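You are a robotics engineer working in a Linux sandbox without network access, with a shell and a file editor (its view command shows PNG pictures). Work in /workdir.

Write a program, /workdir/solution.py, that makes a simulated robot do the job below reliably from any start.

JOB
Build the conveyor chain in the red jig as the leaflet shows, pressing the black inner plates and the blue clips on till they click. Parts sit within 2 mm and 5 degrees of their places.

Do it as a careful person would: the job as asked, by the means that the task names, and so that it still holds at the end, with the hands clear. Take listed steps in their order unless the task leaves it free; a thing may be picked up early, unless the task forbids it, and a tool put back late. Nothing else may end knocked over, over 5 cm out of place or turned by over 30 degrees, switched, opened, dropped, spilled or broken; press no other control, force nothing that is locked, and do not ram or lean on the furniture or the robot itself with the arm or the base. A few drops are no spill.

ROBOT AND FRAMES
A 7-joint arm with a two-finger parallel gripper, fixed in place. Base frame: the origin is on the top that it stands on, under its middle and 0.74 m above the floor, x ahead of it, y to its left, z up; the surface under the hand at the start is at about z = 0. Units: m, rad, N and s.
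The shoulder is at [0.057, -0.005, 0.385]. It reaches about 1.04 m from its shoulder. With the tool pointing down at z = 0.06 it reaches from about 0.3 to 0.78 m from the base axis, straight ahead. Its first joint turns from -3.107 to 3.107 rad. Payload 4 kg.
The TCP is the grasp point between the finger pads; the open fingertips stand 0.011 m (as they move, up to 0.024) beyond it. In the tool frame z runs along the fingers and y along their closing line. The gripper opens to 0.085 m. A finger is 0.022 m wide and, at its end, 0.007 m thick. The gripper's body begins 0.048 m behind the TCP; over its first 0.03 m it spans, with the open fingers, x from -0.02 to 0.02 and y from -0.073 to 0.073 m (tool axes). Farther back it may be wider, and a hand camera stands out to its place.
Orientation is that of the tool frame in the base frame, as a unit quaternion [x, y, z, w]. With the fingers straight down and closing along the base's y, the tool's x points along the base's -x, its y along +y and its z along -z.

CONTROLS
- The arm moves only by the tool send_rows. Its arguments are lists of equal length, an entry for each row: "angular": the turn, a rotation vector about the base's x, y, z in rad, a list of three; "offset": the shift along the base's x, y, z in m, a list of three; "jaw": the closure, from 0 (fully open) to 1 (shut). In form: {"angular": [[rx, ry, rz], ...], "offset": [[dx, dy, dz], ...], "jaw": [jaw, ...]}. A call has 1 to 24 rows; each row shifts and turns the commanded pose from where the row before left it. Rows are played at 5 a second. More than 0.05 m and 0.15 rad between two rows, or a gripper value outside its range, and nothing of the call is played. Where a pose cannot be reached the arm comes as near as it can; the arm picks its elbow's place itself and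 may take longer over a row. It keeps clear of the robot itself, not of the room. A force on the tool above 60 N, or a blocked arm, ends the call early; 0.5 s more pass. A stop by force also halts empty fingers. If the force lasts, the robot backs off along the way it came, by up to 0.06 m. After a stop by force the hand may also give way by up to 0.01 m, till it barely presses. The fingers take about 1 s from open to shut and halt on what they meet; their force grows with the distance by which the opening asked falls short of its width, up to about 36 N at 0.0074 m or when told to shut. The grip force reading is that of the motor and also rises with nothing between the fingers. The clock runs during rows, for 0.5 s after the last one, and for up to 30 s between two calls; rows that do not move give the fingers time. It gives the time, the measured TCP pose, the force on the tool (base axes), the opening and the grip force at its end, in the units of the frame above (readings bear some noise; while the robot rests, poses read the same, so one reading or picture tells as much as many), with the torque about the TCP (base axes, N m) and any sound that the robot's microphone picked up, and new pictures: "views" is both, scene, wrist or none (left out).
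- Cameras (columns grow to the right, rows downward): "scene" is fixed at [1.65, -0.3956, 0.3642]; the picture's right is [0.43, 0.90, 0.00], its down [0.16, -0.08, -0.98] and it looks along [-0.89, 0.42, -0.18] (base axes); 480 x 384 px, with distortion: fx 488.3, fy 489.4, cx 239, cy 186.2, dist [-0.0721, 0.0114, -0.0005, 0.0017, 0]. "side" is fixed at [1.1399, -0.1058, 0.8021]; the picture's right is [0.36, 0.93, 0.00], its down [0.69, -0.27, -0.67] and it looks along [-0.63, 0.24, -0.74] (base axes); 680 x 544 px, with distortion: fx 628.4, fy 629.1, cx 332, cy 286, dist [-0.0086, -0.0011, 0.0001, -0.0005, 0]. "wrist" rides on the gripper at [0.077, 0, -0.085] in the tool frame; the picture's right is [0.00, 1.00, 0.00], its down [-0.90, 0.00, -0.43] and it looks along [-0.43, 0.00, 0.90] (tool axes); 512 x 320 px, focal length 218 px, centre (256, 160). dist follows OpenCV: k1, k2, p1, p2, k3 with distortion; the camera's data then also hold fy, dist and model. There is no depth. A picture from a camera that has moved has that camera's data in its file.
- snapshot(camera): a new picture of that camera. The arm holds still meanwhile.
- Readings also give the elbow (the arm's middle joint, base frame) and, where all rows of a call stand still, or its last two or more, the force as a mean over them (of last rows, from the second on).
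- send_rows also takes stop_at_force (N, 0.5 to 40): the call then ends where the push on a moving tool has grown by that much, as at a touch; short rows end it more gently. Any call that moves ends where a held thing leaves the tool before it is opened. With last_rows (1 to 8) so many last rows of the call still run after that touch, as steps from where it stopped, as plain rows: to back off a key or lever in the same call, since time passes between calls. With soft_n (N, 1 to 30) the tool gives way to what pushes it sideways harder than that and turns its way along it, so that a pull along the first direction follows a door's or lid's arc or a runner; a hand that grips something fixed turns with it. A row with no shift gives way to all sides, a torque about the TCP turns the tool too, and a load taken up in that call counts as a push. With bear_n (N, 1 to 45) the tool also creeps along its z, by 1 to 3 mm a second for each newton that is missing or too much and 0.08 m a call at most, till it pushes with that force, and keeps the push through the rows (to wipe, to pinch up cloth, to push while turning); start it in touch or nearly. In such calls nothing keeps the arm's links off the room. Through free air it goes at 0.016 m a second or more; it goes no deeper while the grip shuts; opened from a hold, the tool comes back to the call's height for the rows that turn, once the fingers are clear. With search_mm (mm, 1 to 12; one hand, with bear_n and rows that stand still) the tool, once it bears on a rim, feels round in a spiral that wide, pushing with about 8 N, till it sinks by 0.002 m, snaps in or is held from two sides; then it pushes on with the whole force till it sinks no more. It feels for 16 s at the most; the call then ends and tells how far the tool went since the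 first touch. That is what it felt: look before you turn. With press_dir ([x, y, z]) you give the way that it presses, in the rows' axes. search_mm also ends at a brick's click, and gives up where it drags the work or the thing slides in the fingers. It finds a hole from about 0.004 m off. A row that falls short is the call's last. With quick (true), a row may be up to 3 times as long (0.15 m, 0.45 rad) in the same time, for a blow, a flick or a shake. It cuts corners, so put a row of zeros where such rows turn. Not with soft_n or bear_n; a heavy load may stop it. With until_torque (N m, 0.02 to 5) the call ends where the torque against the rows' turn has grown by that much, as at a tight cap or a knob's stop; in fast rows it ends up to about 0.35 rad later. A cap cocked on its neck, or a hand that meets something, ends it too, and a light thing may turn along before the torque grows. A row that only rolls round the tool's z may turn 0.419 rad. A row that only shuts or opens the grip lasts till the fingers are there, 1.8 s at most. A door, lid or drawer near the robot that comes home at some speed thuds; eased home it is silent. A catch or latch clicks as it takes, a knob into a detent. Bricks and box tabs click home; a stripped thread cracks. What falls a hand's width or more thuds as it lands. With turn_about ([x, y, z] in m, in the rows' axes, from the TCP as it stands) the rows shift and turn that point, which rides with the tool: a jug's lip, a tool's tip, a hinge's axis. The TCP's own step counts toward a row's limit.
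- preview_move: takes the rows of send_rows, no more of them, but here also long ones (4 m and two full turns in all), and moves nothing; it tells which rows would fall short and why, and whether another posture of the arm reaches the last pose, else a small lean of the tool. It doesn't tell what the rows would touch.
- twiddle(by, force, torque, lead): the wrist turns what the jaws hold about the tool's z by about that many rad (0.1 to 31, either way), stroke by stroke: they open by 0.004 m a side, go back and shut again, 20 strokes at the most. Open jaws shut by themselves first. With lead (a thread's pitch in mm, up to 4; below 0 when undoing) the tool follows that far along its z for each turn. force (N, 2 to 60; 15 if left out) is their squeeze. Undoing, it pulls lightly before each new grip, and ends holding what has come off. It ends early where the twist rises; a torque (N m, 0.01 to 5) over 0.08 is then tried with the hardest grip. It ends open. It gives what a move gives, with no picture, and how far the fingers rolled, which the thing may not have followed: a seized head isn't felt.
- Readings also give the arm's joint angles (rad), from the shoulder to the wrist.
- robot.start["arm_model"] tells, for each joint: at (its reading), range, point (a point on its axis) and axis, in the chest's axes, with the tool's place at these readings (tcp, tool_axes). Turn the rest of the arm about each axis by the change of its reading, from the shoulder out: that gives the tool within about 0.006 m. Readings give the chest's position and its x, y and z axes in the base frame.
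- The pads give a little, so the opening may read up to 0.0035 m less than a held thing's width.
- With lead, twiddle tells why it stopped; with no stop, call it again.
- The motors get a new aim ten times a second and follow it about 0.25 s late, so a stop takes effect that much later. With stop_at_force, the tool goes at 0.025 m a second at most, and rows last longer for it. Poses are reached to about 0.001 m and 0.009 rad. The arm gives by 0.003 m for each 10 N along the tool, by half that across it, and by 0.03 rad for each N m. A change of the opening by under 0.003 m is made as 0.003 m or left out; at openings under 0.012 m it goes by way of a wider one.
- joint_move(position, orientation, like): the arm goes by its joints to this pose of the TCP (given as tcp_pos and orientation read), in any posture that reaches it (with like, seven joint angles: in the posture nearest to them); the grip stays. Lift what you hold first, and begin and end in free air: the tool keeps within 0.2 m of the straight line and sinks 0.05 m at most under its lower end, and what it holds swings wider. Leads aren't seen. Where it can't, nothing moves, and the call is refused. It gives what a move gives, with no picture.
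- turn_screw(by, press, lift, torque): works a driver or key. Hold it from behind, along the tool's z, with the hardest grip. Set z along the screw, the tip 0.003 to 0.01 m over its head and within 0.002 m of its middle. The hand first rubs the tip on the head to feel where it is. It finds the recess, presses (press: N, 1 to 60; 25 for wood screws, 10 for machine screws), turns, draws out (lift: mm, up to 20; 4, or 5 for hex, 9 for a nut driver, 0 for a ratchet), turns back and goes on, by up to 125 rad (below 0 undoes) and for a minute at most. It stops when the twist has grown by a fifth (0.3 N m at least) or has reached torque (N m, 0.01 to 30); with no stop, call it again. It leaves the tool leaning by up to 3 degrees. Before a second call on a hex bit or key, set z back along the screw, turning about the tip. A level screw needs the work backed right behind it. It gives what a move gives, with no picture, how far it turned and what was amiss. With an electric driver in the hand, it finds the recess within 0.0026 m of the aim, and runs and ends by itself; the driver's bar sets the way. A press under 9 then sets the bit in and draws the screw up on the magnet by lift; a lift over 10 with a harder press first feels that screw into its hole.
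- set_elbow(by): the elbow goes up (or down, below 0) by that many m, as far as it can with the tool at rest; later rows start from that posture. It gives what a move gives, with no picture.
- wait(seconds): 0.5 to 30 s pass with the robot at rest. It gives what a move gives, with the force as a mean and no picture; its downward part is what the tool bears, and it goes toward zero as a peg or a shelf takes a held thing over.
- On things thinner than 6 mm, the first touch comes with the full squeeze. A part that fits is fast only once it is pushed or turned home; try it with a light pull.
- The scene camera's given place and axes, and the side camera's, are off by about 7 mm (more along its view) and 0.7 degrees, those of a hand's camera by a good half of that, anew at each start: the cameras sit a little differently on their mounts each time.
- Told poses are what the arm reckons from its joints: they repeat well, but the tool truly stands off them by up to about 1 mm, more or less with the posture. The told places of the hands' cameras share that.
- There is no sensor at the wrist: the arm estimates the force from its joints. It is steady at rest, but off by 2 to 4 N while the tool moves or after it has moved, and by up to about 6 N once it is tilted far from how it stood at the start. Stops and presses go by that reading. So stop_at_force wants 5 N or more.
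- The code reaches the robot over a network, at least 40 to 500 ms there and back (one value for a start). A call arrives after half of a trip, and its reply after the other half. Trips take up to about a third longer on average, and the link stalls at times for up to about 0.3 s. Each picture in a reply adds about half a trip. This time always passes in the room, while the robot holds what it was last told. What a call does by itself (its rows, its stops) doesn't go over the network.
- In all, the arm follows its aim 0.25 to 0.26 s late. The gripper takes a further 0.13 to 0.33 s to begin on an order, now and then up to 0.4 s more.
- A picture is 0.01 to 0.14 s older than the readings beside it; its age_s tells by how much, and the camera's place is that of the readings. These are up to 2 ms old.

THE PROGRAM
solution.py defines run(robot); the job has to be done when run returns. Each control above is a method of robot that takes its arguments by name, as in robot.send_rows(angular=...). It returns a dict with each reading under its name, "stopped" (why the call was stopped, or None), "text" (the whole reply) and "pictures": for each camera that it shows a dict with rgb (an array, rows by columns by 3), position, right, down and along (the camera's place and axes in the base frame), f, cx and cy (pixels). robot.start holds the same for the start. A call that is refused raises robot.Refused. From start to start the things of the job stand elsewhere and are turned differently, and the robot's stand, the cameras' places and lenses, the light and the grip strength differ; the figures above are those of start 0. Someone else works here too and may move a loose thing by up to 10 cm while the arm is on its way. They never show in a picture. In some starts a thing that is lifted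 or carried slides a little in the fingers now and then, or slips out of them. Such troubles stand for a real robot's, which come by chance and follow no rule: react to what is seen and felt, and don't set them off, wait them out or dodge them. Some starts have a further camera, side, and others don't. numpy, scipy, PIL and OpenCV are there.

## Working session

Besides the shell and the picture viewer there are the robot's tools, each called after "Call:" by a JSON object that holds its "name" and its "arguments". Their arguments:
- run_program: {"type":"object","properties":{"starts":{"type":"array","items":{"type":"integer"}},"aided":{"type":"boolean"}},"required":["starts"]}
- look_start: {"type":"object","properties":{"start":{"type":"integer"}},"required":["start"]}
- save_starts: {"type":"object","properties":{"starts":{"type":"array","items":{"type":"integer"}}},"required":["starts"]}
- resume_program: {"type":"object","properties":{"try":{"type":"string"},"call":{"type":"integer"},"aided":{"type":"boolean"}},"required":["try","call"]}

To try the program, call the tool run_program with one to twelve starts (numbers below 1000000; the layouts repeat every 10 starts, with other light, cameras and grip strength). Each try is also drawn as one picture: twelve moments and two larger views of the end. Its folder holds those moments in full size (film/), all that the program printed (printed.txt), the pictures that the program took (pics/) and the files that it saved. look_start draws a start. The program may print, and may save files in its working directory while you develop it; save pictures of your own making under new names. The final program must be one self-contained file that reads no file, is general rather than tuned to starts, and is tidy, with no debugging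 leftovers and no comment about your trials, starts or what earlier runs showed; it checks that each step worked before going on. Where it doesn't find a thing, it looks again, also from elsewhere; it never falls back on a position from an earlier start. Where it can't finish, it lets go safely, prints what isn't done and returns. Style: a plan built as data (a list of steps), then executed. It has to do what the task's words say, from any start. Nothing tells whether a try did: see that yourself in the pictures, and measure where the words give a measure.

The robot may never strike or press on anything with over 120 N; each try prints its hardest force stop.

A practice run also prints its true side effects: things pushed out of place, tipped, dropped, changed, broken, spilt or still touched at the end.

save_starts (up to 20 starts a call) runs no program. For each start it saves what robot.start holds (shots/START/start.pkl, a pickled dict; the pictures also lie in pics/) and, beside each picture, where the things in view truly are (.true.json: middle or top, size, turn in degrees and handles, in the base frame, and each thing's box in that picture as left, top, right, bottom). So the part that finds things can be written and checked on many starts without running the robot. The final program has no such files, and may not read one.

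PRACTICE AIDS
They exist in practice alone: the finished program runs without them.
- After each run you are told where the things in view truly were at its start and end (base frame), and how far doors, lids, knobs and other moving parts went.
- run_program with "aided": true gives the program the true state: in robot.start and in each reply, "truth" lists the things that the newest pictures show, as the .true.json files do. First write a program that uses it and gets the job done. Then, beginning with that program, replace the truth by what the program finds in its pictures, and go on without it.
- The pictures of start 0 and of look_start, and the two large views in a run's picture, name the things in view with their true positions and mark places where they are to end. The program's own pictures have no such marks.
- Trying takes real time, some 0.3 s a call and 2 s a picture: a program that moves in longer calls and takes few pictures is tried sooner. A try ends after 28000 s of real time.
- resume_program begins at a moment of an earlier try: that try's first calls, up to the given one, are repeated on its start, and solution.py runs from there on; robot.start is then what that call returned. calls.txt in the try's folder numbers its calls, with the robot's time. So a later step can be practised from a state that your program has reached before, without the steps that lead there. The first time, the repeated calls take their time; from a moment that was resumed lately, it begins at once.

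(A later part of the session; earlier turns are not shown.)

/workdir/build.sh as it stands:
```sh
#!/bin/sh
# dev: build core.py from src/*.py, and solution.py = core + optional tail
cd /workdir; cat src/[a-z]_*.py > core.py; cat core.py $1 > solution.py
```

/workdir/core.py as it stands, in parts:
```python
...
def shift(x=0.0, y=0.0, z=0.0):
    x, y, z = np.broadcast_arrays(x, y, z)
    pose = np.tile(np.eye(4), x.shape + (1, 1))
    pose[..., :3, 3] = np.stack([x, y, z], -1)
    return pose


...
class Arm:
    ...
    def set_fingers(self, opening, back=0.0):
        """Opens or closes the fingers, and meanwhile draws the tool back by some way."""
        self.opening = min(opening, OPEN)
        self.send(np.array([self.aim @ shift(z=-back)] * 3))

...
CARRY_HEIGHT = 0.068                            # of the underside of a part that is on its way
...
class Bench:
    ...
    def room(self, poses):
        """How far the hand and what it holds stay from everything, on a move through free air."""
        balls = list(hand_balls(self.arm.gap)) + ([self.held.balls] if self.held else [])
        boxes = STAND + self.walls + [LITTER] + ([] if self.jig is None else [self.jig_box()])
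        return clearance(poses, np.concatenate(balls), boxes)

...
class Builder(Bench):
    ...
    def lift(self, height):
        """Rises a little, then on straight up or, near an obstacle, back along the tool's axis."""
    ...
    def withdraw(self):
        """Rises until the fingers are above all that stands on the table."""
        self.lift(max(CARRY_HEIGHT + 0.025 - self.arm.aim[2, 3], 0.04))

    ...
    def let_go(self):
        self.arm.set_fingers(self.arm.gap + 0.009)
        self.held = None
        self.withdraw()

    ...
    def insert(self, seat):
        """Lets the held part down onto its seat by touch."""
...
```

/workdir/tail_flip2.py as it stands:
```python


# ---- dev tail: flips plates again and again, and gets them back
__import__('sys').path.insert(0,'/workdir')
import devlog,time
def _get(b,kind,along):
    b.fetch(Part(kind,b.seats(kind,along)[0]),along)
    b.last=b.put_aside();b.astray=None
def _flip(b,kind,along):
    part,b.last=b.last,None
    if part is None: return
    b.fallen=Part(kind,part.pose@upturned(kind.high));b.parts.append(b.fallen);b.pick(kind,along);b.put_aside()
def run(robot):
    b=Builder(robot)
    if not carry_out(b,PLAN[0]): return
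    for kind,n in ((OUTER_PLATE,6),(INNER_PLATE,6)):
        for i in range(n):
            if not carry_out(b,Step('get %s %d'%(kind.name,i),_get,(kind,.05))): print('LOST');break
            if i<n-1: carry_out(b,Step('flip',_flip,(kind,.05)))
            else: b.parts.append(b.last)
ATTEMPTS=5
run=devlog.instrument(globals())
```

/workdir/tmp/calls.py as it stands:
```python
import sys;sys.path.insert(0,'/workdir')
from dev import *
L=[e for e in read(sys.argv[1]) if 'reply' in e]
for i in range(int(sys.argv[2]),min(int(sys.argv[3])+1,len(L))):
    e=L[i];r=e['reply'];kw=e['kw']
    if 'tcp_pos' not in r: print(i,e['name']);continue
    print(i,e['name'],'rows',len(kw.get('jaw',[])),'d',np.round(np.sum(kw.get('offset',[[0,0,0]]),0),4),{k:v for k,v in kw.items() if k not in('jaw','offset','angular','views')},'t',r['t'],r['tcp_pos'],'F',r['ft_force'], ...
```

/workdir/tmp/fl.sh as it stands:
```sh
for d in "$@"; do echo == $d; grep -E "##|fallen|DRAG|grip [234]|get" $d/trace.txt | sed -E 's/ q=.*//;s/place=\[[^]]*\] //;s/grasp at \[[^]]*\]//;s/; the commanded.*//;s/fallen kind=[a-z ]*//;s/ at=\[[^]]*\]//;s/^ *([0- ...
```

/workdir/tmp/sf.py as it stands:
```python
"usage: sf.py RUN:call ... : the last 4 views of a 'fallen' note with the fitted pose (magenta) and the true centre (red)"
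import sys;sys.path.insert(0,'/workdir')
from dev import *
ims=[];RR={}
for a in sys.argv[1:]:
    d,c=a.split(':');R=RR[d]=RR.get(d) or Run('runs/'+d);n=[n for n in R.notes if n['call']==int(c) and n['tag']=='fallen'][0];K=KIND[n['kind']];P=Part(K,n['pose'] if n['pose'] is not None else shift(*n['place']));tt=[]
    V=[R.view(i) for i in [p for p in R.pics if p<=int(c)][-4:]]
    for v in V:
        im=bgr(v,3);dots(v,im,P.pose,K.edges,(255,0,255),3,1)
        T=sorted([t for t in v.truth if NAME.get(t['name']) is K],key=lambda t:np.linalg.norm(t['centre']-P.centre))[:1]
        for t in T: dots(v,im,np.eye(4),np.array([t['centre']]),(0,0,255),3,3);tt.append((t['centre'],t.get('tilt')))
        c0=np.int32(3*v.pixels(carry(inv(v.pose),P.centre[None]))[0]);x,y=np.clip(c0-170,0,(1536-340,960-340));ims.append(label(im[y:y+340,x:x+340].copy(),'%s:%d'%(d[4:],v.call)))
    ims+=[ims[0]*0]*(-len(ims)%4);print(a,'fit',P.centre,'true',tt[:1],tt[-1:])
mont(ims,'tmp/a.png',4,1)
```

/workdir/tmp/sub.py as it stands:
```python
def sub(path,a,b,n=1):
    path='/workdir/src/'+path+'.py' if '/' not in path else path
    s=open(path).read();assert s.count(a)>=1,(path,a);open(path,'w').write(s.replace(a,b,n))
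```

```bash
cd /workdir && grep -E "grip 1|fallen" runs/035_start5/trace.txt | cut -c1-190 | sed -n '1,6p;11,16p'; for r in 035_start1 035_start2 035_start3 034_start5 034_start8; do grep -E "grip 1" runs/$r/trace.txt | awk '{printf "%s ", $13}'; echo; done; python tmp/calls.py runs/035_start5 48 56 | cut -c1-170
```

```text
 46   112  grasp at [0.471, -0.335, 0.004] cost 46.7 grip 1 pitch -0.9 direct 0 q=[-1.8, 1.2, -0.6, 2.1, 1.2, -0.4, 0.4] ideal=[-1.3, 1.1, -0.0, 2.1, 1.3, -0.9, 0.1]
 63   157    fallen kind=outer plate place=[120.0, -140.0, 36.6] score=0.73 at=[129.7, -187.7, -0.1] tilt=0.00 true=0.3mm,0
 73   192  grasp at [0.471, -0.335, 0.004] cost 46.8 grip 1 pitch -0.9 direct 0 q=[0.6, 1.4, 1.0, 2.0, -0.4, 0.2, -1.4] ideal=[-0.0, 1.1, 0.0, 1.9, -1.7, -0.9, 0.2]
 89   234    fallen kind=outer plate place=[120.0, -140.0, 36.6] score=0.72 at=[117.6, -173.8, -0.1] tilt=0.00 true=18.7mm,0
 99   270  grasp at [0.471, -0.335, 0.004] cost 46.8 grip 1 pitch -0.9 direct 0 q=[0.6, 1.4, 1.0, 2.0, -0.3, 0.2, -1.5] ideal=[-0.0, 1.1, 0.0, 1.9, -1.7, -0.9, 0.2]
115   311    fallen kind=outer plate place=[120.0, -140.0, 36.6] score=0.74 at=[118.5, -170.4, -0.1] tilt=0.00 true=0.6mm,0
188   535  grasp at [0.612, -0.08, 0.004] cost 49.2 grip 1 pitch -0.8 direct 0 q=[-1.3, 1.3, -0.9, 1.8, 0.4, 0.3, 1.3] ideal=[-0.7, 1.0, -0.0, 1.8, 1.8, -0.8, -0.4]
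208   589    fallen kind=inner plate place=[160.0, 140.0, 37.2] score=0.73 at=[123.4, 138.4, -0.1] tilt=0.00
219   632  grasp at [0.612, -0.08, 0.004] cost 49.6 grip 1 pitch -0.8 direct 0 q=[-0.8, 1.0, -0.2, 1.8, 1.8, -0.7, -0.4] ideal=[-0.7, 1.0, 0.0, 1.8, 1.7, -0.8, -0.4]
239   687    fallen kind=inner plate place=[160.0, 140.0, 37.1] score=0.67 at=[120.3, 138.1, -0.1] tilt=0.00
250   730  grasp at [0.612, -0.08, 0.004] cost 49.6 grip 1 pitch -0.8 direct 0 q=[-0.4, 1.1, 0.5, 1.8, 1.5, -1.2, -0.4] ideal=[-0.7, 1.0, -0.0, 1.8, 1.8, -0.8, -0.4]
270   784    fallen kind=inner plate place=[160.0, 140.0, 37.1] score=0.72 at=[122.4, 136.3, -0.1] tilt=0.00
-0.9 -0.9 -0.9 -0.9 -0.9 -0.7 -0.7 -0.7 -0.7 -0.7 
-0.8 -0.8 -0.8 -0.8 -0.8 -0.8 -0.8 -0.7 -0.8 -0.7 
0.7 -0.9 -0.9 -0.9 -0.9 0.7 0.7 -0.9 0.7 0.7 
-0.7 -0.8 -0.8 -0.8 -0.8 -0.8 -0.7 -0.7 
-0.8 -0.8 -0.8 -0.8 -0.8 -0.8 -0.8 
48 send_rows rows 17 d [ 0.036 -0.    -0.034] {'stop_at_force': 8.0} t 117.7 [0.4524, -0.335, 0.0226] F [1.8, 1.3, 3.3] gap 0.0427 0.0 q  stopped in row 16: the force on 
49 send_rows rows 3 d [-0.001 -0.     0.001] {} t 120.1 [0.4517, -0.3357, 0.0235] F [0.7, -0.2, 4.8] gap 0.0248 42.4 q    
50 send_rows rows 8 d [0.    0.    0.068] {} t 122.5 [0.4513, -0.335, 0.0902] F [2.7, 0.6, 1.4] gap 0.0248 42.6 q    
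51 send_rows rows 24 d [ 0.002 -0.016  0.05 ] {} t 128.2 [0.4536, -0.351, 0.14] F [1.6, 0.3, 1.5] gap 0.0248 42.5 q    
52 send_rows rows 6 d [ 0.    -0.002 -0.021] {} t 130.1 [0.4538, -0.3521, 0.1184] F [-0.3, -0.7, 1.9] gap 0.0248 42.2 q    
53 send_rows rows 23 d [-0.    -0.    -0.076] {'stop_at_force': 8.0} t 135.4 [0.454, -0.3528, 0.0509] F [1.8, -1.5, 4.5] gap 0.0248 42.6 q  stopped in row 23: the force o
54 send_rows rows 3 d [0. 0. 0.] {} t 137.1 [0.4541, -0.3528, 0.051] F [2.1, -1.2, 3.7] gap 0.0339 0.0 q    
55 send_rows rows 7 d [0.    0.    0.042] {} t 139.2 [0.4543, -0.3527, 0.0926] F [1.5, -1.1, 1.4] gap 0.0339 0.1 q    
56 send_rows rows 11 d [0.01  0.005 0.068] {} t 142.1 [0.4647, -0.3474, 0.1609] F [0.3, -0.5, 0.5] gap 0.0339 0.1 q    
```

```bash
cd /workdir && cat > tmp/p8.py <<'EOF'
import sys; sys.path.insert(0,'/workdir/tmp')
from sub import sub
sub('f_builder','''    def lift(self, height):
        """Rises a little, then on straight up or, near an obstacle, back along the tool's axis."""
        arm = self.arm
        clear = shift(z=0.012) @ arm.aim
        ends = np.array([shift(z=height) @ arm.aim, clear @ shift(z=(height - 0.012) / clear[2, 2])])
''','''    def lift(self, height, backward=False):
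        """Rises a little, then on straight up or back along the tool's axis: as asked, if there is room."""
        arm = self.arm
        clear = shift(z=0.012) @ arm.aim
        ends = np.array([shift(z=height) @ arm.aim, clear @ shift(z=(height - 0.012) / clear[2, 2])])
        ends = ends[::-1] if backward else ends
''')
sub('f_builder','''    def withdraw(self):
        """Rises until the fingers are above all that stands on the table."""
        self.lift(max(CARRY_HEIGHT + 0.025 - self.arm.aim[2, 3], 0.04))
''','''    def withdraw(self, backward=False):
        """Rises until the fingers are above all that stands on the table."""
        self.lift(max(CARRY_HEIGHT + 0.025 - self.arm.aim[2, 3], 0.04), backward)
''')
sub('f_builder','''    def let_go(self):
        self.arm.set_fingers(self.arm.gap + 0.009)
        self.held = None
        self.withdraw()
''','''    def let_go(self, backward=False):
        self.arm.set_fingers(self.arm.gap + 0.009)
        self.held = None
        self.withdraw(backward)
''')
sub('f_builder','''        self.let_go()
        return part''','''        self.let_go(backward=tilt > 1)       # it tips toward the hand
        return part''')
EOF
python tmp/p8.py; sed -i 's/((OUTER_PLATE,6),(INNER_PLATE,6))/((OUTER_PLATE,7),)/' tail_flip2.py; ./build.sh tail_flip2.py
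```

```text
(no output)
```

Call:
{"name": "run_program", "arguments": {"starts": [5,4,6,3], "aided": true}}

```text
start 5: the program ran to its end; ended at 582 s after 203 calls; force stops 0; side effects: none; picture: runs/036_start5/film.png
truly, at the start (base frame, m): pin link middle [0.709, -0.293, 0.02], turned -67.0 degrees; outer plate middle [0.263, 0.111, 0.02], turned -45.0 degrees; pin link middle [0.645, -0.503, 0.02], turned -112.0 degrees; outer plate middle [0.34, 0.189, 0.02], turned -45.0 degrees; bush link middle [0.803, -0.193, 0.012], turned -75.0 degrees; bush link middle [0.393, -0.23, 0.012], turned -116.0 degrees; bush link middle [0.62, -0.342, 0.012], turned -90.0 degrees; nylon roller middle [0.455, 0.307, 0.008], turned -85.0 degrees; nylon roller middle [0.625, -0.158, 0.008], turned -62.0 degrees; nylon roller middle [0.447, 0.031, 0.008], turned -104.0 degrees; nylon roller middle [0.332, -0.196, 0.008], turned 44.0 degrees; nylon roller middle [0.505, -0.017, 0.008], turned -82.0 degrees; nylon roller middle [0.522, -0.093, 0.008], turned -111.0 degrees; push-on clip middle [0.301, 0.15, 0.019], turned -45.0 degrees; push-on clip middle [0.379, 0.228, 0.019], turned -45.0 degrees; inner plate middle [0.338, 0.036, 0.02], turned -45.0 degrees
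truly, at the end (base frame, m): pin link middle [0.709, -0.293, 0.02], turned -67.0 degrees; outer plate middle [0.263, 0.111, 0.02], turned -45.0 degrees; pin link middle [0.645, -0.503, 0.02], turned -112.0 degrees; outer plate middle [0.472, -0.336, 0.002], turned -90.0 degrees; bush link middle [0.803, -0.193, 0.012], turned -75.0 degrees; bush link middle [0.393, -0.23, 0.012], turned -116.0 degrees; bush link middle [0.62, -0.342, 0.012], turned -90.0 degrees; nylon roller middle [0.455, 0.307, 0.008], turned -85.0 degrees; nylon roller middle [0.625, -0.158, 0.008], turned -62.0 degrees; nylon roller middle [0.447, 0.031, 0.008], turned -104.0 degrees; nylon roller middle [0.332, -0.196, 0.008], turned 44.0 degrees; nylon roller middle [0.505, -0.017, 0.008], turned -82.0 degrees; nylon roller middle [0.522, -0.093, 0.008], turned -111.0 degrees; push-on clip middle [0.301, 0.15, 0.019], turned -45.0 degrees; push-on clip middle [0.379, 0.228, 0.019], turned -45.0 degrees; inner plate middle [0.338, 0.036, 0.02], turned -45.0 degrees
real time 594 s, calls 211

start 4: the program ran to its end; ended at 598 s after 229 calls; force stops 0; side effects: none; picture: runs/036_start4/film.png
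truly, at the start (base frame, m): pin link middle [0.771, -0.415, 0.02], turned -135.0 degrees; outer plate middle [0.266, 0.121, 0.02], turned -58.0 degrees; pin link middle [0.686, -0.214, 0.02], turned 130.0 degrees; outer plate middle [0.359, 0.179, 0.02], turned -58.0 degrees; bush link middle [0.494, -0.032, 0.012], turned 137.0 degrees; bush link middle [0.669, -0.301, 0.012], turned -17.0 degrees; bush link middle [0.711, -0.129, 0.012], turned 34.0 degrees; nylon roller middle [0.535, 0.071, 0.008], turned 152.0 degrees; nylon roller middle [0.659, -0.042, 0.008], turned -45.0 degrees; nylon roller middle [0.595, -0.144, 0.008], turned -54.0 degrees; nylon roller middle [0.407, -0.211, 0.008], turned -142.0 degrees; nylon roller middle [0.57, -0.337, 0.008], turned 8.0 degrees; nylon roller middle [0.554, -0.098, 0.008], turned -48.0 degrees; push-on clip middle [0.312, 0.15, 0.019], turned -58.0 degrees; push-on clip middle [0.406, 0.208, 0.019], turned -58.0 degrees; inner plate middle [0.322, 0.031, 0.02], turned -58.0 degrees
truly, at the end (base frame, m): pin link middle [0.771, -0.415, 0.02], turned -135.0 degrees; outer plate middle [0.266, 0.121, 0.02], turned -58.0 degrees; pin link middle [0.686, -0.214, 0.02], turned 130.0 degrees; outer plate middle [0.442, -0.308, 0.002], turned 0.0 degrees; bush link middle [0.494, -0.032, 0.012], turned 137.0 degrees; bush link middle [0.669, -0.301, 0.012], turned -17.0 degrees; bush link middle [0.711, -0.129, 0.012], turned 34.0 degrees; nylon roller middle [0.535, 0.071, 0.008], turned 152.0 degrees; nylon roller middle [0.659, -0.042, 0.008], turned -45.0 degrees; nylon roller middle [0.595, -0.144, 0.008], turned -54.0 degrees; nylon roller middle [0.407, -0.211, 0.008], turned -142.0 degrees; nylon roller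 middle [0.57, -0.337, 0.008], turned 8.0 degrees; nylon roller middle [0.554, -0.098, 0.008], turned -48.0 degrees; push-on clip middle [0.312, 0.15, 0.019], turned -58.0 degrees; push-on clip middle [0.406, 0.208, 0.019], turned -58.0 degrees; inner plate middle [0.322, 0.031, 0.02], turned -58.0 degrees
real time 612 s, calls 237

start 6: the program ran to its end; ended at 709 s after 246 calls; force stops 0; side effects: none; picture: runs/036_start6/film.png
truly, at the start (base frame, m): pin link middle [0.765, 0.096, 0.02], turned -52.0 degrees; outer plate middle [0.172, 0.202, 0.02], turned 11.0 degrees; pin link middle [0.83, 0.222, 0.02], turned -5.0 degrees; outer plate middle [0.152, 0.31, 0.02], turned 11.0 degrees; bush link middle [0.76, 0.43, 0.012], turned -88.0 degrees; bush link middle [0.503, 0.334, 0.012], turned -170.0 degrees; bush link middle [0.623, 0.061, 0.012], turned 84.0 degrees; nylon roller middle [0.494, 0.068, 0.008], turned -113.0 degrees; nylon roller middle [0.71, 0.178, 0.008], turned 58.0 degrees; nylon roller middle [0.379, 0.337, 0.008], turned -149.0 degrees; nylon roller middle [0.416, 0.08, 0.008], turned -8.0 degrees; nylon roller middle [0.546, 0.268, 0.008], turned 0.0 degrees; nylon roller middle [0.619, 0.373, 0.008], turned 117.0 degrees; push-on clip middle [0.162, 0.256, 0.019], turned 11.0 degrees; push-on clip middle [0.141, 0.364, 0.019], turned 11.0 degrees; inner plate middle [0.277, 0.222, 0.02], turned 11.0 degrees
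truly, at the end (base frame, m): pin link middle [0.765, 0.096, 0.02], turned -52.0 degrees; outer plate middle [0.172, 0.202, 0.02], turned 11.0 degrees; pin link middle [0.83, 0.222, 0.02], turned -5.0 degrees; outer plate middle [0.698, 0.271, 0.002], turned -179.0 degrees; bush link middle [0.76, 0.43, 0.012], turned -88.0 degrees; bush link middle [0.503, 0.334, 0.012], turned -170.0 degrees; bush link middle [0.623, 0.061, 0.012], turned 84.0 degrees; nylon roller middle [0.494, 0.068, 0.008], turned -113.0 degrees; nylon roller middle [0.71, 0.178, 0.008], turned 58.0 degrees; nylon roller middle [0.379, 0.337, 0.008], turned -149.0 degrees; nylon roller middle [0.416, 0.08, 0.008], turned -8.0 degrees; nylon roller middle [0.546, 0.268, 0.008], turned 0.0 degrees; nylon roller middle [0.619, 0.373, 0.008], turned 117.0 degrees; push-on clip middle [0.162, 0.256, 0.019], turned 11.0 degrees; push-on clip middle [0.141, 0.364, 0.019], turned 11.0 degrees; inner plate middle [0.277, 0.222, 0.02], turned 11.0 degrees
real time 719 s, calls 255

start 3: the program ran to its end; ended at 661 s after 232 calls; force stops 0; side effects: none; picture: runs/036_start3/film.png
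truly, at the start (base frame, m): pin link middle [0.59, 0.324, 0.02], turned -102.0 degrees; outer plate middle [0.025, 0.25, 0.02], turned -13.0 degrees; pin link middle [0.675, 0.146, 0.02], turned -94.0 degrees; outer plate middle [0.05, 0.357, 0.02], turned -13.0 degrees; bush link middle [0.747, 0.046, 0.012], turned -28.0 degrees; bush link middle [0.413, 0.355, 0.012], turned -149.0 degrees; bush link middle [0.751, 0.137, 0.012], turned 144.0 degrees; nylon roller middle [0.324, 0.304, 0.008], turned -5.0 degrees; nylon roller middle [0.434, 0.289, 0.008], turned -68.0 degrees; nylon roller middle [0.258, 0.039, 0.008], turned -105.0 degrees; nylon roller middle [0.504, 0.304, 0.008], turned -144.0 degrees; nylon roller middle [0.698, 0.264, 0.008], turned -26.0 degrees; nylon roller middle [0.794, 0.255, 0.008], turned -5.0 degrees; push-on clip middle [0.038, 0.303, 0.019], turned -13.0 degrees; push-on clip middle [0.063, 0.41, 0.019], turned -13.0 degrees; inner plate middle [0.128, 0.225, 0.02], turned -13.0 degrees
truly, at the end (base frame, m): pin link middle [0.59, 0.324, 0.02], turned -102.0 degrees; outer plate middle [0.025, 0.25, 0.02], turned -13.0 degrees; pin link middle [0.675, 0.146, 0.02], turned -94.0 degrees; outer plate middle [0.44, 0.095, 0.002], turned -135.0 degrees; bush link middle [0.747, 0.046, 0.012], turned -28.0 degrees; bush link middle [0.413, 0.355, 0.012], turned -149.0 degrees; bush link middle [0.751, 0.137, 0.012], turned 144.0 degrees; nylon roller middle [0.324, 0.304, 0.008], turned -5.0 degrees; nylon roller middle [0.434, 0.289, 0.008], turned -68.0 degrees; nylon roller middle [0.258, 0.039, 0.008], turned -105.0 degrees; nylon roller middle [0.504, 0.304, 0.008], turned -144.0 degrees; nylon roller middle [0.698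, 0.264, 0.008], turned -26.0 degrees; nylon roller middle [0.794, 0.255, 0.008], turned -5.0 degrees; push-on clip middle [0.038, 0.303, 0.019], turned -13.0 degrees; push-on clip middle [0.063, 0.41, 0.019], turned -13.0 degrees; inner plate middle [0.128, 0.225, 0.02], turned -13.0 degrees
real time 661 s, calls 241
```

```bash
cd /workdir && sh tmp/fl.sh runs/036_*; for r in runs/036*; do grep -E "grip 1" $r/trace.txt | awk '{printf "%s ", $13}'; echo; done
```

```text
== runs/036_start3
35 get outer 0 
get outer 1 | 74 =0.62 tilt=88.24 true=0.5mm,90 | 76 cost 35.1 grip 4 pitch -1.1 direct 0 | 92 =0.74  true=0.2mm,0 
get outer 2 | 118 =0.72  
get outer 3 | 145 =0.72  true=0.1mm,0 
get outer 4 | 171 =0.73  true=2.6mm,0 
get outer 5 | 197 =0.73  true=0.8mm,0 
get outer 6 | 223 =0.74  true=0.4mm,180 | 
== runs/036_start4
47 get outer 0 
get outer 1 | 75 =0.74  
get outer 2 | 105 =0.72  true=0.9mm,0 
get outer 3 | 135 =0.75  true=11.6mm,0 
get outer 4 | 162 =0.76  true=0.7mm,0 
get outer 5 | 193 =0.68  true=1.2mm,0 
get outer 6 | 220 =0.79  true=1.1mm,180 | 
== runs/036_start5
35 get outer 0 
get outer 1 | 62 =0.72  true=0.9mm,180 
get outer 2 | 89 =0.72  true=0.7mm,0 
get outer 3 | 115 =0.73  true=0.8mm,180 
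get outer 4 | 142 =0.72  true=0.9mm,0 
get outer 5 | 168 =0.73  true=1.1mm,180 
get outer 6 | 194 =0.73  true=1.3mm,0 | 
== runs/036_start6
24 get outer 0 
get outer 1 | 58 =0.71  true=0.4mm,180 
get outer 2 | 99 =0.68  true=1.9mm,0 
get outer 3 | 134 =0.72  true=1.1mm,180 
get outer 4 | 170 =0.69  true=0.5mm,180 
get outer 5 | 197 =0.68  true=1.2mm,180 | 198 cost 8.8 grip 4 pitch 0.0 direct 1 
get outer 6 | 223 =0.69 tilt=11.97 true=1.0mm,14 | 229 DRAG  | 229 ## get outer 6, attempt 1: the outer had to be drawn into the open first | 237 =0.67  true=1.0mm,0 | 
0.7 -0.9 -0.9 -0.9 -0.9 -0.9 
-0.9 -0.9 -0.9 -0.9 -0.9 -0.9 
-0.9 -0.9 -0.9 -0.9 -0.9 -0.9 
-0.8 -0.9 -0.8 -0.8 -0.8 -0.8 
```

```bash
cd /workdir && cp -r src tmp/src_ctx10a && cat tmp/jg.sh && ./build.sh tail_juggle.py
```

```text
#!/bin/sh
for d in "$@"; do echo "== $d"; grep -v -E "survey|^ *[0-9]+ +[0-9]+ drop$|!! approach" $d/trace.txt | sed -E 's/ q=.*//; s/place=\[[^]]*\] //; s/kind=[a-z ]*(score)/\1/; s/grasp at \[[^]]*\]/grasp/; s/## .*attempt/##/; s/; the commanded.*//; s/^ *([0-9]+) +[0-9]+ +/\1 /; s/\.[0-9]+([],])/\1/g; s/fallen score=/F/; s/ at=/ /; s/tilt=([0-9]+)\.[0-9]+/t\1/; s/the fingers //; s/had to be drawn.*/dragged/; s/ grip / g/; s/ pitch / p/; s/ direct / d/; s/grasp cost /G/' | cut -c1-70 | tr '\n' '|' | sed 's/|\([0-9]* get\)/\n\1/g'; echo; done
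```

Call:
{"name": "run_program", "arguments": {"starts": [87,63,66,70,9,21], "aided": true}}

```text
start 87: the program ran to its end; ended at 908 s after 342 calls; force stops 0; side effects: none; picture: runs/037_start87/film.png
truly, at the start (base frame, m): pin link middle [0.759, 0.258, 0.02], turned 46.0 degrees; outer plate middle [0.148, 0.244, 0.02], turned -19.0 degrees; pin link middle [0.847, 0.387, 0.02], turned 58.0 degrees; outer plate middle [0.184, 0.348, 0.02], turned -19.0 degrees; bush link middle [0.628, 0.313, 0.012], turned -176.0 degrees; bush link middle [0.729, 0.067, 0.012], turned -72.0 degrees; bush link middle [0.524, 0.035, 0.012], turned -103.0 degrees; nylon roller middle [0.445, 0.348, 0.008], turned 123.0 degrees; nylon roller middle [0.533, 0.444, 0.008], turned 51.0 degrees; nylon roller middle [0.533, 0.311, 0.008], turned -139.0 degrees; nylon roller middle [0.355, 0.125, 0.008], turned 12.0 degrees; nylon roller middle [0.668, 0.435, 0.008], turned -20.0 degrees; nylon roller middle [0.539, 0.136, 0.008], turned 120.0 degrees; push-on clip middle [0.166, 0.296, 0.019], turned -19.0 degrees; push-on clip middle [0.203, 0.4, 0.019], turned -19.0 degrees; inner plate middle [0.248, 0.209, 0.02], turned -19.0 degrees
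truly, at the end (base frame, m): pin link middle [0.759, 0.258, 0.02], turned 46.0 degrees; outer plate middle [0.148, 0.244, 0.02], turned -19.0 degrees; pin link middle [0.847, 0.387, 0.02], turned 58.0 degrees; outer plate middle [0.459, 0.095, 0.002], turned -102.0 degrees; bush link middle [0.628, 0.313, 0.012], turned -176.0 degrees; bush link middle [0.729, 0.067, 0.012], turned -72.0 degrees; bush link middle [0.524, 0.035, 0.012], turned -103.0 degrees; nylon roller middle [0.445, 0.348, 0.008], turned 123.0 degrees; nylon roller middle [0.533, 0.444, 0.008], turned 51.0 degrees; nylon roller middle [0.533, 0.311, 0.008], turned -139.0 degrees; nylon roller middle [0.355, 0.125, 0.008], turned 12.0 degrees; nylon roller middle [0.668, 0.435, 0.008], turned -20.0 degrees; nylon roller middle [0.539, 0.136, 0.008], turned 120.0 degrees; push-on clip middle [0.58, 0.376, 0.001], turned 0.0 degrees; push-on clip middle [0.621, 0.095, 0.001], turned -89.0 degrees; inner plate middle [0.248, 0.209, 0.02], turned -19.0 degrees
real time 868 s, calls 355

start 63: the program ran to its end; ended at 1472 s after 730 calls; force stops 0; side effects: none; picture: runs/037_start63/film.png
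truly, at the start (base frame, m): pin link middle [0.59, 0.324, 0.02], turned -102.0 degrees; outer plate middle [0.025, 0.25, 0.02], turned -13.0 degrees; pin link middle [0.675, 0.146, 0.02], turned -94.0 degrees; outer plate middle [0.05, 0.357, 0.02], turned -13.0 degrees; bush link middle [0.747, 0.046, 0.012], turned -28.0 degrees; bush link middle [0.413, 0.355, 0.012], turned -149.0 degrees; bush link middle [0.751, 0.137, 0.012], turned 144.0 degrees; nylon roller middle [0.324, 0.304, 0.008], turned -5.0 degrees; nylon roller middle [0.434, 0.289, 0.008], turned -68.0 degrees; nylon roller middle [0.258, 0.039, 0.008], turned -105.0 degrees; nylon roller middle [0.504, 0.304, 0.008], turned -144.0 degrees; nylon roller middle [0.698, 0.264, 0.008], turned -26.0 degrees; nylon roller middle [0.794, 0.255, 0.008], turned -5.0 degrees; push-on clip middle [0.038, 0.303, 0.019], turned -13.0 degrees; push-on clip middle [0.063, 0.41, 0.019], turned -13.0 degrees; inner plate middle [0.128, 0.225, 0.02], turned -13.0 degrees
truly, at the end (base frame, m): pin link middle [0.59, 0.324, 0.02], turned -102.0 degrees; outer plate middle [0.026, 0.25, 0.02], turned -13.0 degrees; pin link middle [0.675, 0.146, 0.02], turned -94.0 degrees; outer plate middle [0.481, 0.095, 0.002], turned 90.0 degrees; bush link middle [0.747, 0.046, 0.012], turned -28.0 degrees; bush link middle [0.413, 0.355, 0.012], turned -149.0 degrees; bush link middle [0.751, 0.137, 0.012], turned 144.0 degrees; nylon roller middle [0.324, 0.304, 0.008], turned -5.0 degrees; nylon roller middle [0.434, 0.289, 0.008], turned -68.0 degrees; nylon roller middle [0.258, 0.039, 0.008], turned -105.0 degrees; nylon roller middle [0.504, 0.304, 0.008], turned -144.0 degrees; nylon roller middle [0.698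, 0.264, 0.008], turned -26.0 degrees; nylon roller middle [0.794, 0.255, 0.008], turned -5.0 degrees; push-on clip middle [0.039, 0.304, 0.019], turned -13.0 degrees; push-on clip middle [0.13, 0.389, 0.009], turned -34.0 degrees; inner plate middle [0.129, 0.226, 0.02], turned -13.0 degrees
real time 1322 s, calls 750

start 66: the program ran to its end; ended at 1613 s after 653 calls; force stops 0; side effects: none; picture: runs/037_start66/film.png
truly, at the start (base frame, m): pin link middle [0.765, 0.096, 0.02], turned -52.0 degrees; outer plate middle [0.172, 0.202, 0.02], turned 11.0 degrees; pin link middle [0.83, 0.222, 0.02], turned -5.0 degrees; outer plate middle [0.152, 0.31, 0.02], turned 11.0 degrees; bush link middle [0.76, 0.43, 0.012], turned -88.0 degrees; bush link middle [0.503, 0.334, 0.012], turned -170.0 degrees; bush link middle [0.623, 0.061, 0.012], turned 84.0 degrees; nylon roller middle [0.494, 0.068, 0.008], turned -113.0 degrees; nylon roller middle [0.71, 0.178, 0.008], turned 58.0 degrees; nylon roller middle [0.379, 0.337, 0.008], turned -149.0 degrees; nylon roller middle [0.416, 0.08, 0.008], turned -8.0 degrees; nylon roller middle [0.546, 0.268, 0.008], turned 0.0 degrees; nylon roller middle [0.619, 0.373, 0.008], turned 117.0 degrees; push-on clip middle [0.162, 0.256, 0.019], turned 11.0 degrees; push-on clip middle [0.141, 0.364, 0.019], turned 11.0 degrees; inner plate middle [0.277, 0.222, 0.02], turned 11.0 degrees
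truly, at the end (base frame, m): pin link middle [0.765, 0.096, 0.02], turned -52.0 degrees; outer plate middle [0.701, 0.294, 0.002], turned 178.0 degrees; pin link middle [0.83, 0.222, 0.02], turned -5.0 degrees; outer plate middle [0.189, 0.33, 0.021], turned 0.0 degrees; bush link middle [0.76, 0.43, 0.012], turned -88.0 degrees; bush link middle [0.503, 0.334, 0.012], turned -170.0 degrees; bush link middle [0.623, 0.061, 0.012], turned 84.0 degrees; nylon roller middle [0.494, 0.068, 0.008], turned -113.0 degrees; nylon roller middle [0.71, 0.178, 0.008], turned 58.0 degrees; nylon roller middle [0.447, 0.322, 0.008], turned -144.0 degrees; nylon roller middle [0.416, 0.08, 0.008], turned -8.0 degrees; nylon roller middle [0.546, 0.268, 0.008], turned 0.0 degrees; nylon roller middle [0.619, 0.373, 0.008], turned 117.0 degrees; push-on clip middle [0.189, 0.264, 0.019], turned 0.0 degrees; push-on clip middle [0.208, 0.361, 0.009], turned 0.0 degrees; inner plate middle [0.427, 0.299, 0.002], turned -37.0 degrees
real time 1453 s, calls 680

start 70: the program ran to its end; ended at 1733 s after 721 calls; force stops 0; side effects: none; picture: runs/037_start70/film.png
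truly, at the start (base frame, m): pin link middle [0.414, 0.047, 0.02], turned 176.0 degrees; outer plate middle [0.166, 0.126, 0.02], turned -1.0 degrees; pin link middle [0.715, 0.018, 0.02], turned -107.0 degrees; outer plate middle [0.169, 0.236, 0.02], turned -1.0 degrees; bush link middle [0.747, 0.313, 0.012], turned 0.0 degrees; bush link middle [0.787, 0.109, 0.012], turned 100.0 degrees; bush link middle [0.886, 0.21, 0.012], turned 41.0 degrees; nylon roller middle [0.395, 0.27, 0.008], turned -117.0 degrees; nylon roller middle [0.346, 0.341, 0.008], turned -15.0 degrees; nylon roller middle [0.642, 0.228, 0.008], turned -166.0 degrees; nylon roller middle [0.723, 0.249, 0.008], turned -95.0 degrees; nylon roller middle [0.549, 0.299, 0.008], turned 109.0 degrees; nylon roller middle [0.589, 0.372, 0.008], turned -138.0 degrees; push-on clip middle [0.168, 0.181, 0.019], turned -1.0 degrees; push-on clip middle [0.17, 0.291, 0.019], turned -1.0 degrees; inner plate middle [0.272, 0.124, 0.02], turned -1.0 degrees
truly, at the end (base frame, m): pin link middle [0.414, 0.047, 0.02], turned 176.0 degrees; outer plate middle [0.165, 0.127, 0.02], turned 0.0 degrees; pin link middle [0.715, 0.018, 0.02], turned -107.0 degrees; outer plate middle [0.539, 0.046, 0.002], turned 134.0 degrees; bush link middle [0.747, 0.313, 0.012], turned 0.0 degrees; bush link middle [0.787, 0.109, 0.012], turned 100.0 degrees; bush link middle [0.886, 0.21, 0.012], turned 41.0 degrees; nylon roller middle [0.395, 0.27, 0.008], turned -117.0 degrees; nylon roller middle [0.346, 0.341, 0.008], turned -15.0 degrees; nylon roller middle [0.642, 0.228, 0.008], turned -166.0 degrees; nylon roller middle [0.723, 0.249, 0.008], turned -95.0 degrees; nylon roller middle [0.549, 0.299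, 0.008], turned 109.0 degrees; nylon roller middle [0.589, 0.372, 0.008], turned -138.0 degrees; push-on clip middle [0.166, 0.187, 0.017], turned 0.0 degrees; push-on clip middle [0.089, 0.289, 0.005], turned -9.0 degrees; inner plate middle [0.271, 0.126, 0.02], turned 0.0 degrees
real time 1589 s, calls 744

start 9: the program ran to its end; ended at 1683 s after 603 calls; force stops 0; side effects: none; picture: runs/037_start9/film.png
truly, at the start (base frame, m): pin link middle [0.8, 0.035, 0.02], turned 112.0 degrees; outer plate middle [0.171, 0.226, 0.02], turned 8.0 degrees; pin link middle [0.713, 0.174, 0.02], turned 40.0 degrees; outer plate middle [0.156, 0.335, 0.02], turned 8.0 degrees; bush link middle [0.481, 0.066, 0.012], turned 164.0 degrees; bush link middle [0.588, 0.364, 0.012], turned -170.0 degrees; bush link middle [0.765, 0.271, 0.012], turned 117.0 degrees; nylon roller middle [0.561, 0.166, 0.008], turned -32.0 degrees; nylon roller middle [0.408, 0.076, 0.008], turned -154.0 degrees; nylon roller middle [0.502, 0.158, 0.008], turned 149.0 degrees; nylon roller middle [0.84, 0.18, 0.008], turned -143.0 degrees; nylon roller middle [0.447, 0.122, 0.008], turned 61.0 degrees; nylon roller middle [0.614, 0.436, 0.008], turned 78.0 degrees; push-on clip middle [0.163, 0.28, 0.019], turned 8.0 degrees; push-on clip middle [0.148, 0.389, 0.019], turned 8.0 degrees; inner plate middle [0.276, 0.24, 0.02], turned 8.0 degrees
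truly, at the end (base frame, m): 
real time 1541 s, calls 635

start 21: the program ran to its end; ended at 1289 s after 434 calls; force stops 0; side effects: none; picture: runs/037_start21/film.png
truly, at the start (base frame, m): pin link middle [0.127, -0.264, 0.02], turned -176.0 degrees; outer plate middle [0.842, -0.129, 0.02], turned -174.0 degrees; pin link middle [0.417, -0.313, 0.02], turned -168.0 degrees; outer plate middle [0.853, -0.238, 0.02], turned -174.0 degrees; bush link middle [0.2, -0.247, 0.012], turned -82.0 degrees; bush link middle [0.479, -0.077, 0.012], turned 81.0 degrees; bush link middle [0.265, -0.245, 0.012], turned 123.0 degrees; nylon roller middle [0.627, -0.052, 0.008], turned 38.0 degrees; nylon roller middle [0.242, -0.161, 0.008], turned 127.0 degrees; nylon roller middle [0.567, -0.342, 0.008], turned 33.0 degrees; nylon roller middle [0.386, -0.076, 0.008], turned 100.0 degrees; nylon roller middle [0.352, 0.017, 0.008], turned 55.0 degrees; nylon roller middle [0.577, -0.093, 0.008], turned -155.0 degrees; push-on clip middle [0.847, -0.183, 0.019], turned -174.0 degrees; push-on clip middle [0.858, -0.293, 0.019], turned -174.0 degrees; inner plate middle [0.736, -0.139, 0.02], turned -174.0 degrees
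truly, at the end (base frame, m): pin link middle [0.127, -0.264, 0.02], turned -176.0 degrees; outer plate middle [0.7, -0.044, 0.002], turned 90.0 degrees; pin link middle [0.417, -0.313, 0.02], turned -168.0 degrees; outer plate middle [0.851, -0.238, 0.02], turned -174.0 degrees; bush link middle [0.2, -0.247, 0.012], turned -82.0 degrees; bush link middle [0.479, -0.077, 0.012], turned 81.0 degrees; bush link middle [0.265, -0.245, 0.012], turned 123.0 degrees; nylon roller middle [0.627, -0.052, 0.008], turned 38.0 degrees; nylon roller middle [0.242, -0.161, 0.008], turned 127.0 degrees; nylon roller middle [0.567, -0.342, 0.008], turned 33.0 degrees; nylon roller middle [0.386, -0.076, 0.008], turned 100.0 degrees; nylon roller middle [0.352, 0.017, 0.008], turned 55.0 degrees; nylon roller middle [0.577, -0.093, 0.008], turned -155.0 degrees; push-on clip middle [0.72, -0.167, 0.009], turned -176.0 degrees; push-on clip middle [0.857, -0.293, 0.019], turned -174.0 degrees; inner plate middle [0.582, -0.27, 0.002], turned -12.0 degrees
real time 1193 s, calls 459
```

```bash
cd /workdir && for d in runs/037_*; do echo == $d; grep -E "##" $d/trace.txt | sed -E 's/; the commanded.*//;s/^ *([0-9]+) +[0-9]+ +## /\1 /;s/, attempt /#/;s/the [a-z ]* had to be drawn into the open first/DRAG/;s/ plate//g;s/stopped in row [0-9]*: //' | cut -c1-70 | awk '{printf "%s | ", $0} END{print ""}'; done
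```

```text
== runs/037_start21
75 get inner 2#1: DRAG | 122 get clip 1#1: DRAG | 134 get clip 1#2: DRAG | 146 get clip 1#3: DRAG | 164 get clip 1#4: DRAG | 177 get clip 1#5: DRAG | 191 get clip 1#6: DRAG | 206 get clip 1#7: DRAG | 218 get clip 1#8: DRAG | 230 get clip 1#9: DRAG | 245 get clip 1#10: DRAG | 258 get clip 1#11: DRAG | 273 get clip 1#12: DRAG | 273 LOST | 344 get outer 2#1: DRAG | 360 get outer 2#2: DRAG | 377 get outer 2#3: DRAG | 393 get outer 2#4: DRAG | 413 get outer 2#5: DRAG | 
== runs/037_start63
168 get clip 1#1: DRAG | 199 get clip 1#2: DRAG | 234 get clip 1#3: DRAG | 262 get clip 1#4: DRAG | 297 get clip 1#5: DRAG | 333 get clip 1#6: DRAG | 371 get clip 1#7: DRAG | 406 get clip 1#8: DRAG | 441 get clip 1#9: DRAG | 476 get clip 1#10: DRAG | 507 get clip 1#11: DRAG | 546 get clip 1#12: DRAG | 546 LOST | 595 get outer 1#1: DRAG | 704 get outer 2#1: DRAG | 
== runs/037_start66
102 get clip 1#1: DRAG | 123 get clip 1#2: the fingers did not close on the clip | 150 get clip 1#3: the fingers met something over the clip | 176 get clip 1#4: DRAG | 195 get clip 1#5: the fingers met something over the clip | 224 get clip 1#6: the fingers met something over the clip | 250 get clip 1#7: DRAG | 269 get clip 1#8: the fingers met something over the clip | 298 get clip 1#9: the fingers met something over the clip | 324 get clip 1#10: DRAG | 343 get clip 1#11: the fingers met something over the clip | 370 get clip 1#12: the fingers met something over the clip | 371 LOST | 406 get outer 1#1: DRAG | 424 get outer 1#2: the fingers met something over the outer | 448 get outer 1#3: the fingers met something over the outer | 474 get outer 1#4: DRAG | 516 get outer 2#1: DRAG | 607 get inner 2#1: DRAG | 621 get inner 2#2: DRAG | 635 get inner 2#3: DRAG | 
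== runs/037_start70
67 get clip 1#1: DRAG | 102 get clip 1#2: DRAG | 136 get clip 1#3: DRAG | 183 get clip 1#4: DRAG | 219 get clip 1#5: the fingers did not close on the clip | 255 get clip 1#6: DRAG | 289 get clip 1#7: DRAG | 326 get clip 1#8: DRAG | 360 get clip 1#9: DRAG | 393 get clip 1#10: DRAG | 426 get clip 1#11: DRAG | 460 get clip 1#12: DRAG | 460 LOST | 522 get outer 1#1: DRAG | 537 get outer 1#2: the fingers met something over the outer | 558 get outer 1#3: the fingers met something over the outer | 580 get outer 1#4: DRAG | 
== runs/037_start87
61 get outer 1#1: the held thing left the tool | 222 get clip 2#1: DRAG | 247 get clip 2#2: DRAG | 
== runs/037_start9
119 get outer 2#1: the fingers did not close on the outer | 217 get clip 1#1: DRAG | 276 get clip 2#1: DRAG | 349 get inner 1#1: DRAG | 375 get inner 1#2: DRAG | 401 get inner 1#3: DRAG | 432 get inner 1#4: DRAG | 461 get inner 1#5: DRAG | 487 get inner 1#6: DRAG | 513 get inner 1#7: DRAG | 536 get inner 1#8: DRAG | 562 get inner 1#9: DRAG | 
```

```bash
cd /workdir && for d in 21 63 70 66; do echo == $d; grep -E "fallen kind=clip" runs/037_start$d/trace.txt | head -14 | sed -E 's/^ *([0-9]+).*place=(\[[^]]*\]) score=([0-9.]+) at=/\1 \2 \3 /;s/tilt=/t/;s/\.[0-9]+([],])/\1/g' | awk '{printf "%s | ", $0} END{print ""}'; done; python tmp/calls.py runs/037_start21 129 134 | cut -c1-170;python tmp/calls.py runs/037_start63 194 199 | cut -c1-170; python tmp/sf.py 037_start21:128 037_start63:191 >/dev/null 2>&1 || grep -E "fallen kind=clip" runs/037_start21/trace.txt runs/037_start63/trace.txt | awk '{print $1,$2}' | head -30
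```

```text
== 21
116 [191, 1, 0] 0.52 [221, 28, 8] t0.00 true=1.3mm,180 | 130 [230, 14, 9] 0.73 [227, 19, 8] t0.00 true=1.0mm,180 | 142 [243, 23, 9] 0.64 [228, 18, 8] t0.00 true=1.4mm,180 | 158 [244, 22, 9] 0.74 [229, 18, 8] t0.00 true=1.0mm,180 | 173 [244, 22, 9] 0.73 [244, 21, 8] t0.00 true=0.7mm,180 | 185 [228, 20, 9] 0.60 [245, 21, 8] t0.00 true=0.9mm,180 | 202 [229, 20, 9] 0.65 [233, 19, 8] t0.00 true=1.4mm,180 | 214 [248, 24, 9] 0.71 [233, 20, 8] t0.00 true=1.4mm,180 | 226 [248, 24, 9] 0.73 [233, 20, 8] t0.00 true=1.5mm,180 | 241 [219, 13, 9] 0.66 [234, 19, 8] t0.00 true=0.7mm,180 | 253 [218, 18, 9] 0.66 [234, 19, 8] t0.00 true=0.7mm,180 | 266 [218, 18, 9] 0.76 [235, 19, 8] t0.00 true=1.4mm,180 | 
== 63
155 [-285, 145, 0] 0.88 [-286, 145, 13] t10.48 true=0.7mm,10 | 189 [-257, 158, 14] 0.89 [-283, 147, 14] t9.96 true=1.3mm,9 | 222 [-235, 151, 15] 0.84 [-279, 148, 13] t9.47 true=1.0mm,9 | 252 [-248, 157, 14] 0.86 [-275, 151, 13] t9.04 true=0.8mm,9 | 287 [-259, 155, 14] 0.90 [-274, 152, 13] t8.96 true=1.5mm,9 | 323 [-258, 156, 14] 0.90 [-273, 153, 13] t8.93 true=1.5mm,9 | 357 [-258, 157, 14] 0.89 [-273, 153, 13] t9.04 true=0.8mm,9 | 393 [-257, 157, 14] 0.89 [-273, 153, 13] t8.93 true=1.0mm,9 | 428 [-257, 157, 14] 0.88 [-272, 153, 13] t9.07 true=1.2mm,9 | 463 [-257, 157, 14] 0.86 [-272, 154, 13] t9.03 true=1.5mm,9 | 498 [-257, 158, 14] 0.88 [-272, 154, 13] t9.63 true=1.4mm,9 | 532 [-256, 155, 14] 0.87 [-271, 154, 13] t9.54 true=1.2mm,9 | 
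== 70
58 [-360, 91, -0] 0.59 [-337, 88, 7] t0.00 true=0.4mm,180 | 91 [-432, 79, 8] 0.73 [-380, 85, 8] t11.86 true=1.4mm,167 | 125 [-424, 106, 9] 0.72 [-385, 87, 7] t11.62 true=1.8mm,169 | 162 [-425, 114, 8] 0.75 [-388, 88, 6] t10.52 true=0.9mm,170 | 207 [-422, 122, 7] 0.76 [-390, 89, 7] t0.00 true=2.0mm,170 | 245 [-390, 89, 8] 0.77 [-392, 92, 7] t10.92 true=1.4mm,171 | 280 [-419, 131, 8] 0.75 [-394, 93, 6] t9.14 true=1.4mm,171 | 311 [-420, 112, 7] 0.80 [-398, 95, 6] t8.85 true=1.5mm,172 | 351 [-421, 118, 7] 0.81 [-400, 96, 5] t7.97 true=1.4mm,172 | 384 [-423, 119, 6] 0.81 [-402, 98, 5] t7.83 true=1.3mm,172 | 416 [-421, 124, 6] 0.80 [-404, 100, 5] t8.16 true=2.1mm,173 | 451 [-423, 126, 6] 0.79 [-406, 101, 5] t7.26 true=1.6mm,173 | 
== 66
59 [-340, 174, -0] 0.41 [-338, 173, 15] t42.09 true=1.3mm,42 | 91 [-338, 172, 16] 0.52 [-339, 173, 14] t41.38 true=0.7mm,42 | 113 [-291, 176, 15] 0.55 [-293, 179, 7] t0.00 true=0.6mm,0 | 144 [-293, 179, 8] 0.63 [-293, 175, 7] t0.00 true=0.2mm,0 | 168 [-293, 175, 8] 0.66 [-293, 175, 7] t0.00 true=0.3mm,0 | 187 [-280, 166, 8] 0.68 [-293, 175, 7] t0.00 true=0.2mm,0 | 217 [-293, 175, 8] 0.75 [-293, 175, 7] t0.00 true=0.1mm,0 | 242 [-293, 175, 8] 0.75 [-293, 175, 7] t0.00 true=0.3mm,0 | 261 [-280, 166, 8] 0.67 [-292, 175, 7] t0.00 true=0.3mm,0 | 291 [-292, 175, 8] 0.76 [-293, 175, 7] t0.00 true=0.1mm,0 | 316 [-293, 175, 8] 0.66 [-293, 175, 7] t0.00 true=0.2mm,0 | 335 [-281, 164, 8] 0.58 [-292, 175, 7] t0.00 true=0.4mm,0 | 363 [-292, 175, 8] 0.65 [-292, 175, 7] t0.00 true=0.1mm,0 | 
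129 send_rows rows 17 d [ 0.007  0.067 -0.019] {} t 338.1 [0.7332, -0.1034, 0.1135] F [-1.0, 1.4, 0.8] gap 0.0852 0.1 q    
130 send_rows rows 1 d [0. 0. 0.] {} t 338.9 [0.7332, -0.1033, 0.1136] F [-1.0, 1.3, 0.7] gap 0.0852 0.1 q    
131 send_rows rows 18 d [-0.004 -0.062 -0.013] {} t 347.5 [0.7284, -0.1659, 0.1014] F [0.6, -0.6, -0.1] gap 0.0852 0.1 q    
132 send_rows rows 3 d [0. 0. 0.] {} t 350.2 [0.7284, -0.166, 0.1012] F [0.7, -0.6, -0.1] gap 0.0 24.5 q    
133 send_rows rows 23 d [ 0.     0.    -0.072] {'stop_at_force': 8.0} t 355.4 [0.7291, -0.1658, 0.0334] F [0.2, -1.2, 4.3] gap 0.0 24.2 q    
134 send_rows rows 8 d [0.    0.    0.064] {} t 357.7 [0.7284, -0.1658, 0.0939] F [0.4, -0.4, -2.4] gap 0.0 24.5 q    
194 send_rows rows 6 d [ 0.009 -0.013 -0.01 ] {} t 373.0 [0.1187, 0.3821, 0.1068] F [0.2, 1.2, 0.4] gap 0.0852 0.0 q    
195 send_rows rows 3 d [0. 0. 0.] {} t 375.4 [0.1187, 0.3821, 0.1066] F [0.3, 1.1, 0.4] gap 0.0 29.5 q    
196 send_rows rows 23 d [-0.    -0.    -0.072] {'stop_at_force': 8.0} t 380.7 [0.1185, 0.3818, 0.0412] F [-0.6, -0.3, 1.4] gap 0.0 29.6 q  stopped in row 23: the force on
197 send_rows rows 14 d [0.029 0.003 0.   ] {'bear_n': 3.0, 'press_dir': [0, 0, -1]} t 384.0 [0.1477, 0.3847, 0.0345] F [-2.8, 0.6, 0.9] gap 0.0 30.0 q    
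198 send_rows rows 14 d [0.029 0.003 0.   ] {'bear_n': 3.0, 'press_dir': [0, 0, -1]} t 387.4 [0.1767, 0.3875, 0.0324] F [-3.1, -0.2, 2.5] gap 0.0 29.6 q    
199 send_rows rows 8 d [0.    0.    0.062] {} t 389.5 [0.1765, 0.3878, 0.0932] F [-0.6, -0.4, -0.8] gap 0.0 29.9 q    
runs/037_start21/trace.txt:116 294
runs/037_start21/trace.txt:130 339
runs/037_start21/trace.txt:142 378
runs/037_start21/trace.txt:158 424
runs/037_start21/trace.txt:173 471
runs/037_start21/trace.txt:185 510
runs/037_start21/trace.txt:202 559
runs/037_start21/trace.txt:214 599
runs/037_start21/trace.txt:226 638
runs/037_start21/trace.txt:241 683
runs/037_start21/trace.txt:253 722
runs/037_start21/trace.txt:266 764
runs/037_start63/trace.txt:155 293
runs/037_start63/trace.txt:189 361
runs/037_start63/trace.txt:222 430
runs/037_start63/trace.txt:252 494
runs/037_start63/trace.txt:287 562
runs/037_start63/trace.txt:323 633
runs/037_start63/trace.txt:357 700
runs/037_start63/trace.txt:393 770
runs/037_start63/trace.txt:428 840
runs/037_start63/trace.txt:463 909
runs/037_start63/trace.txt:498 980
runs/037_start63/trace.txt:532 1048
```

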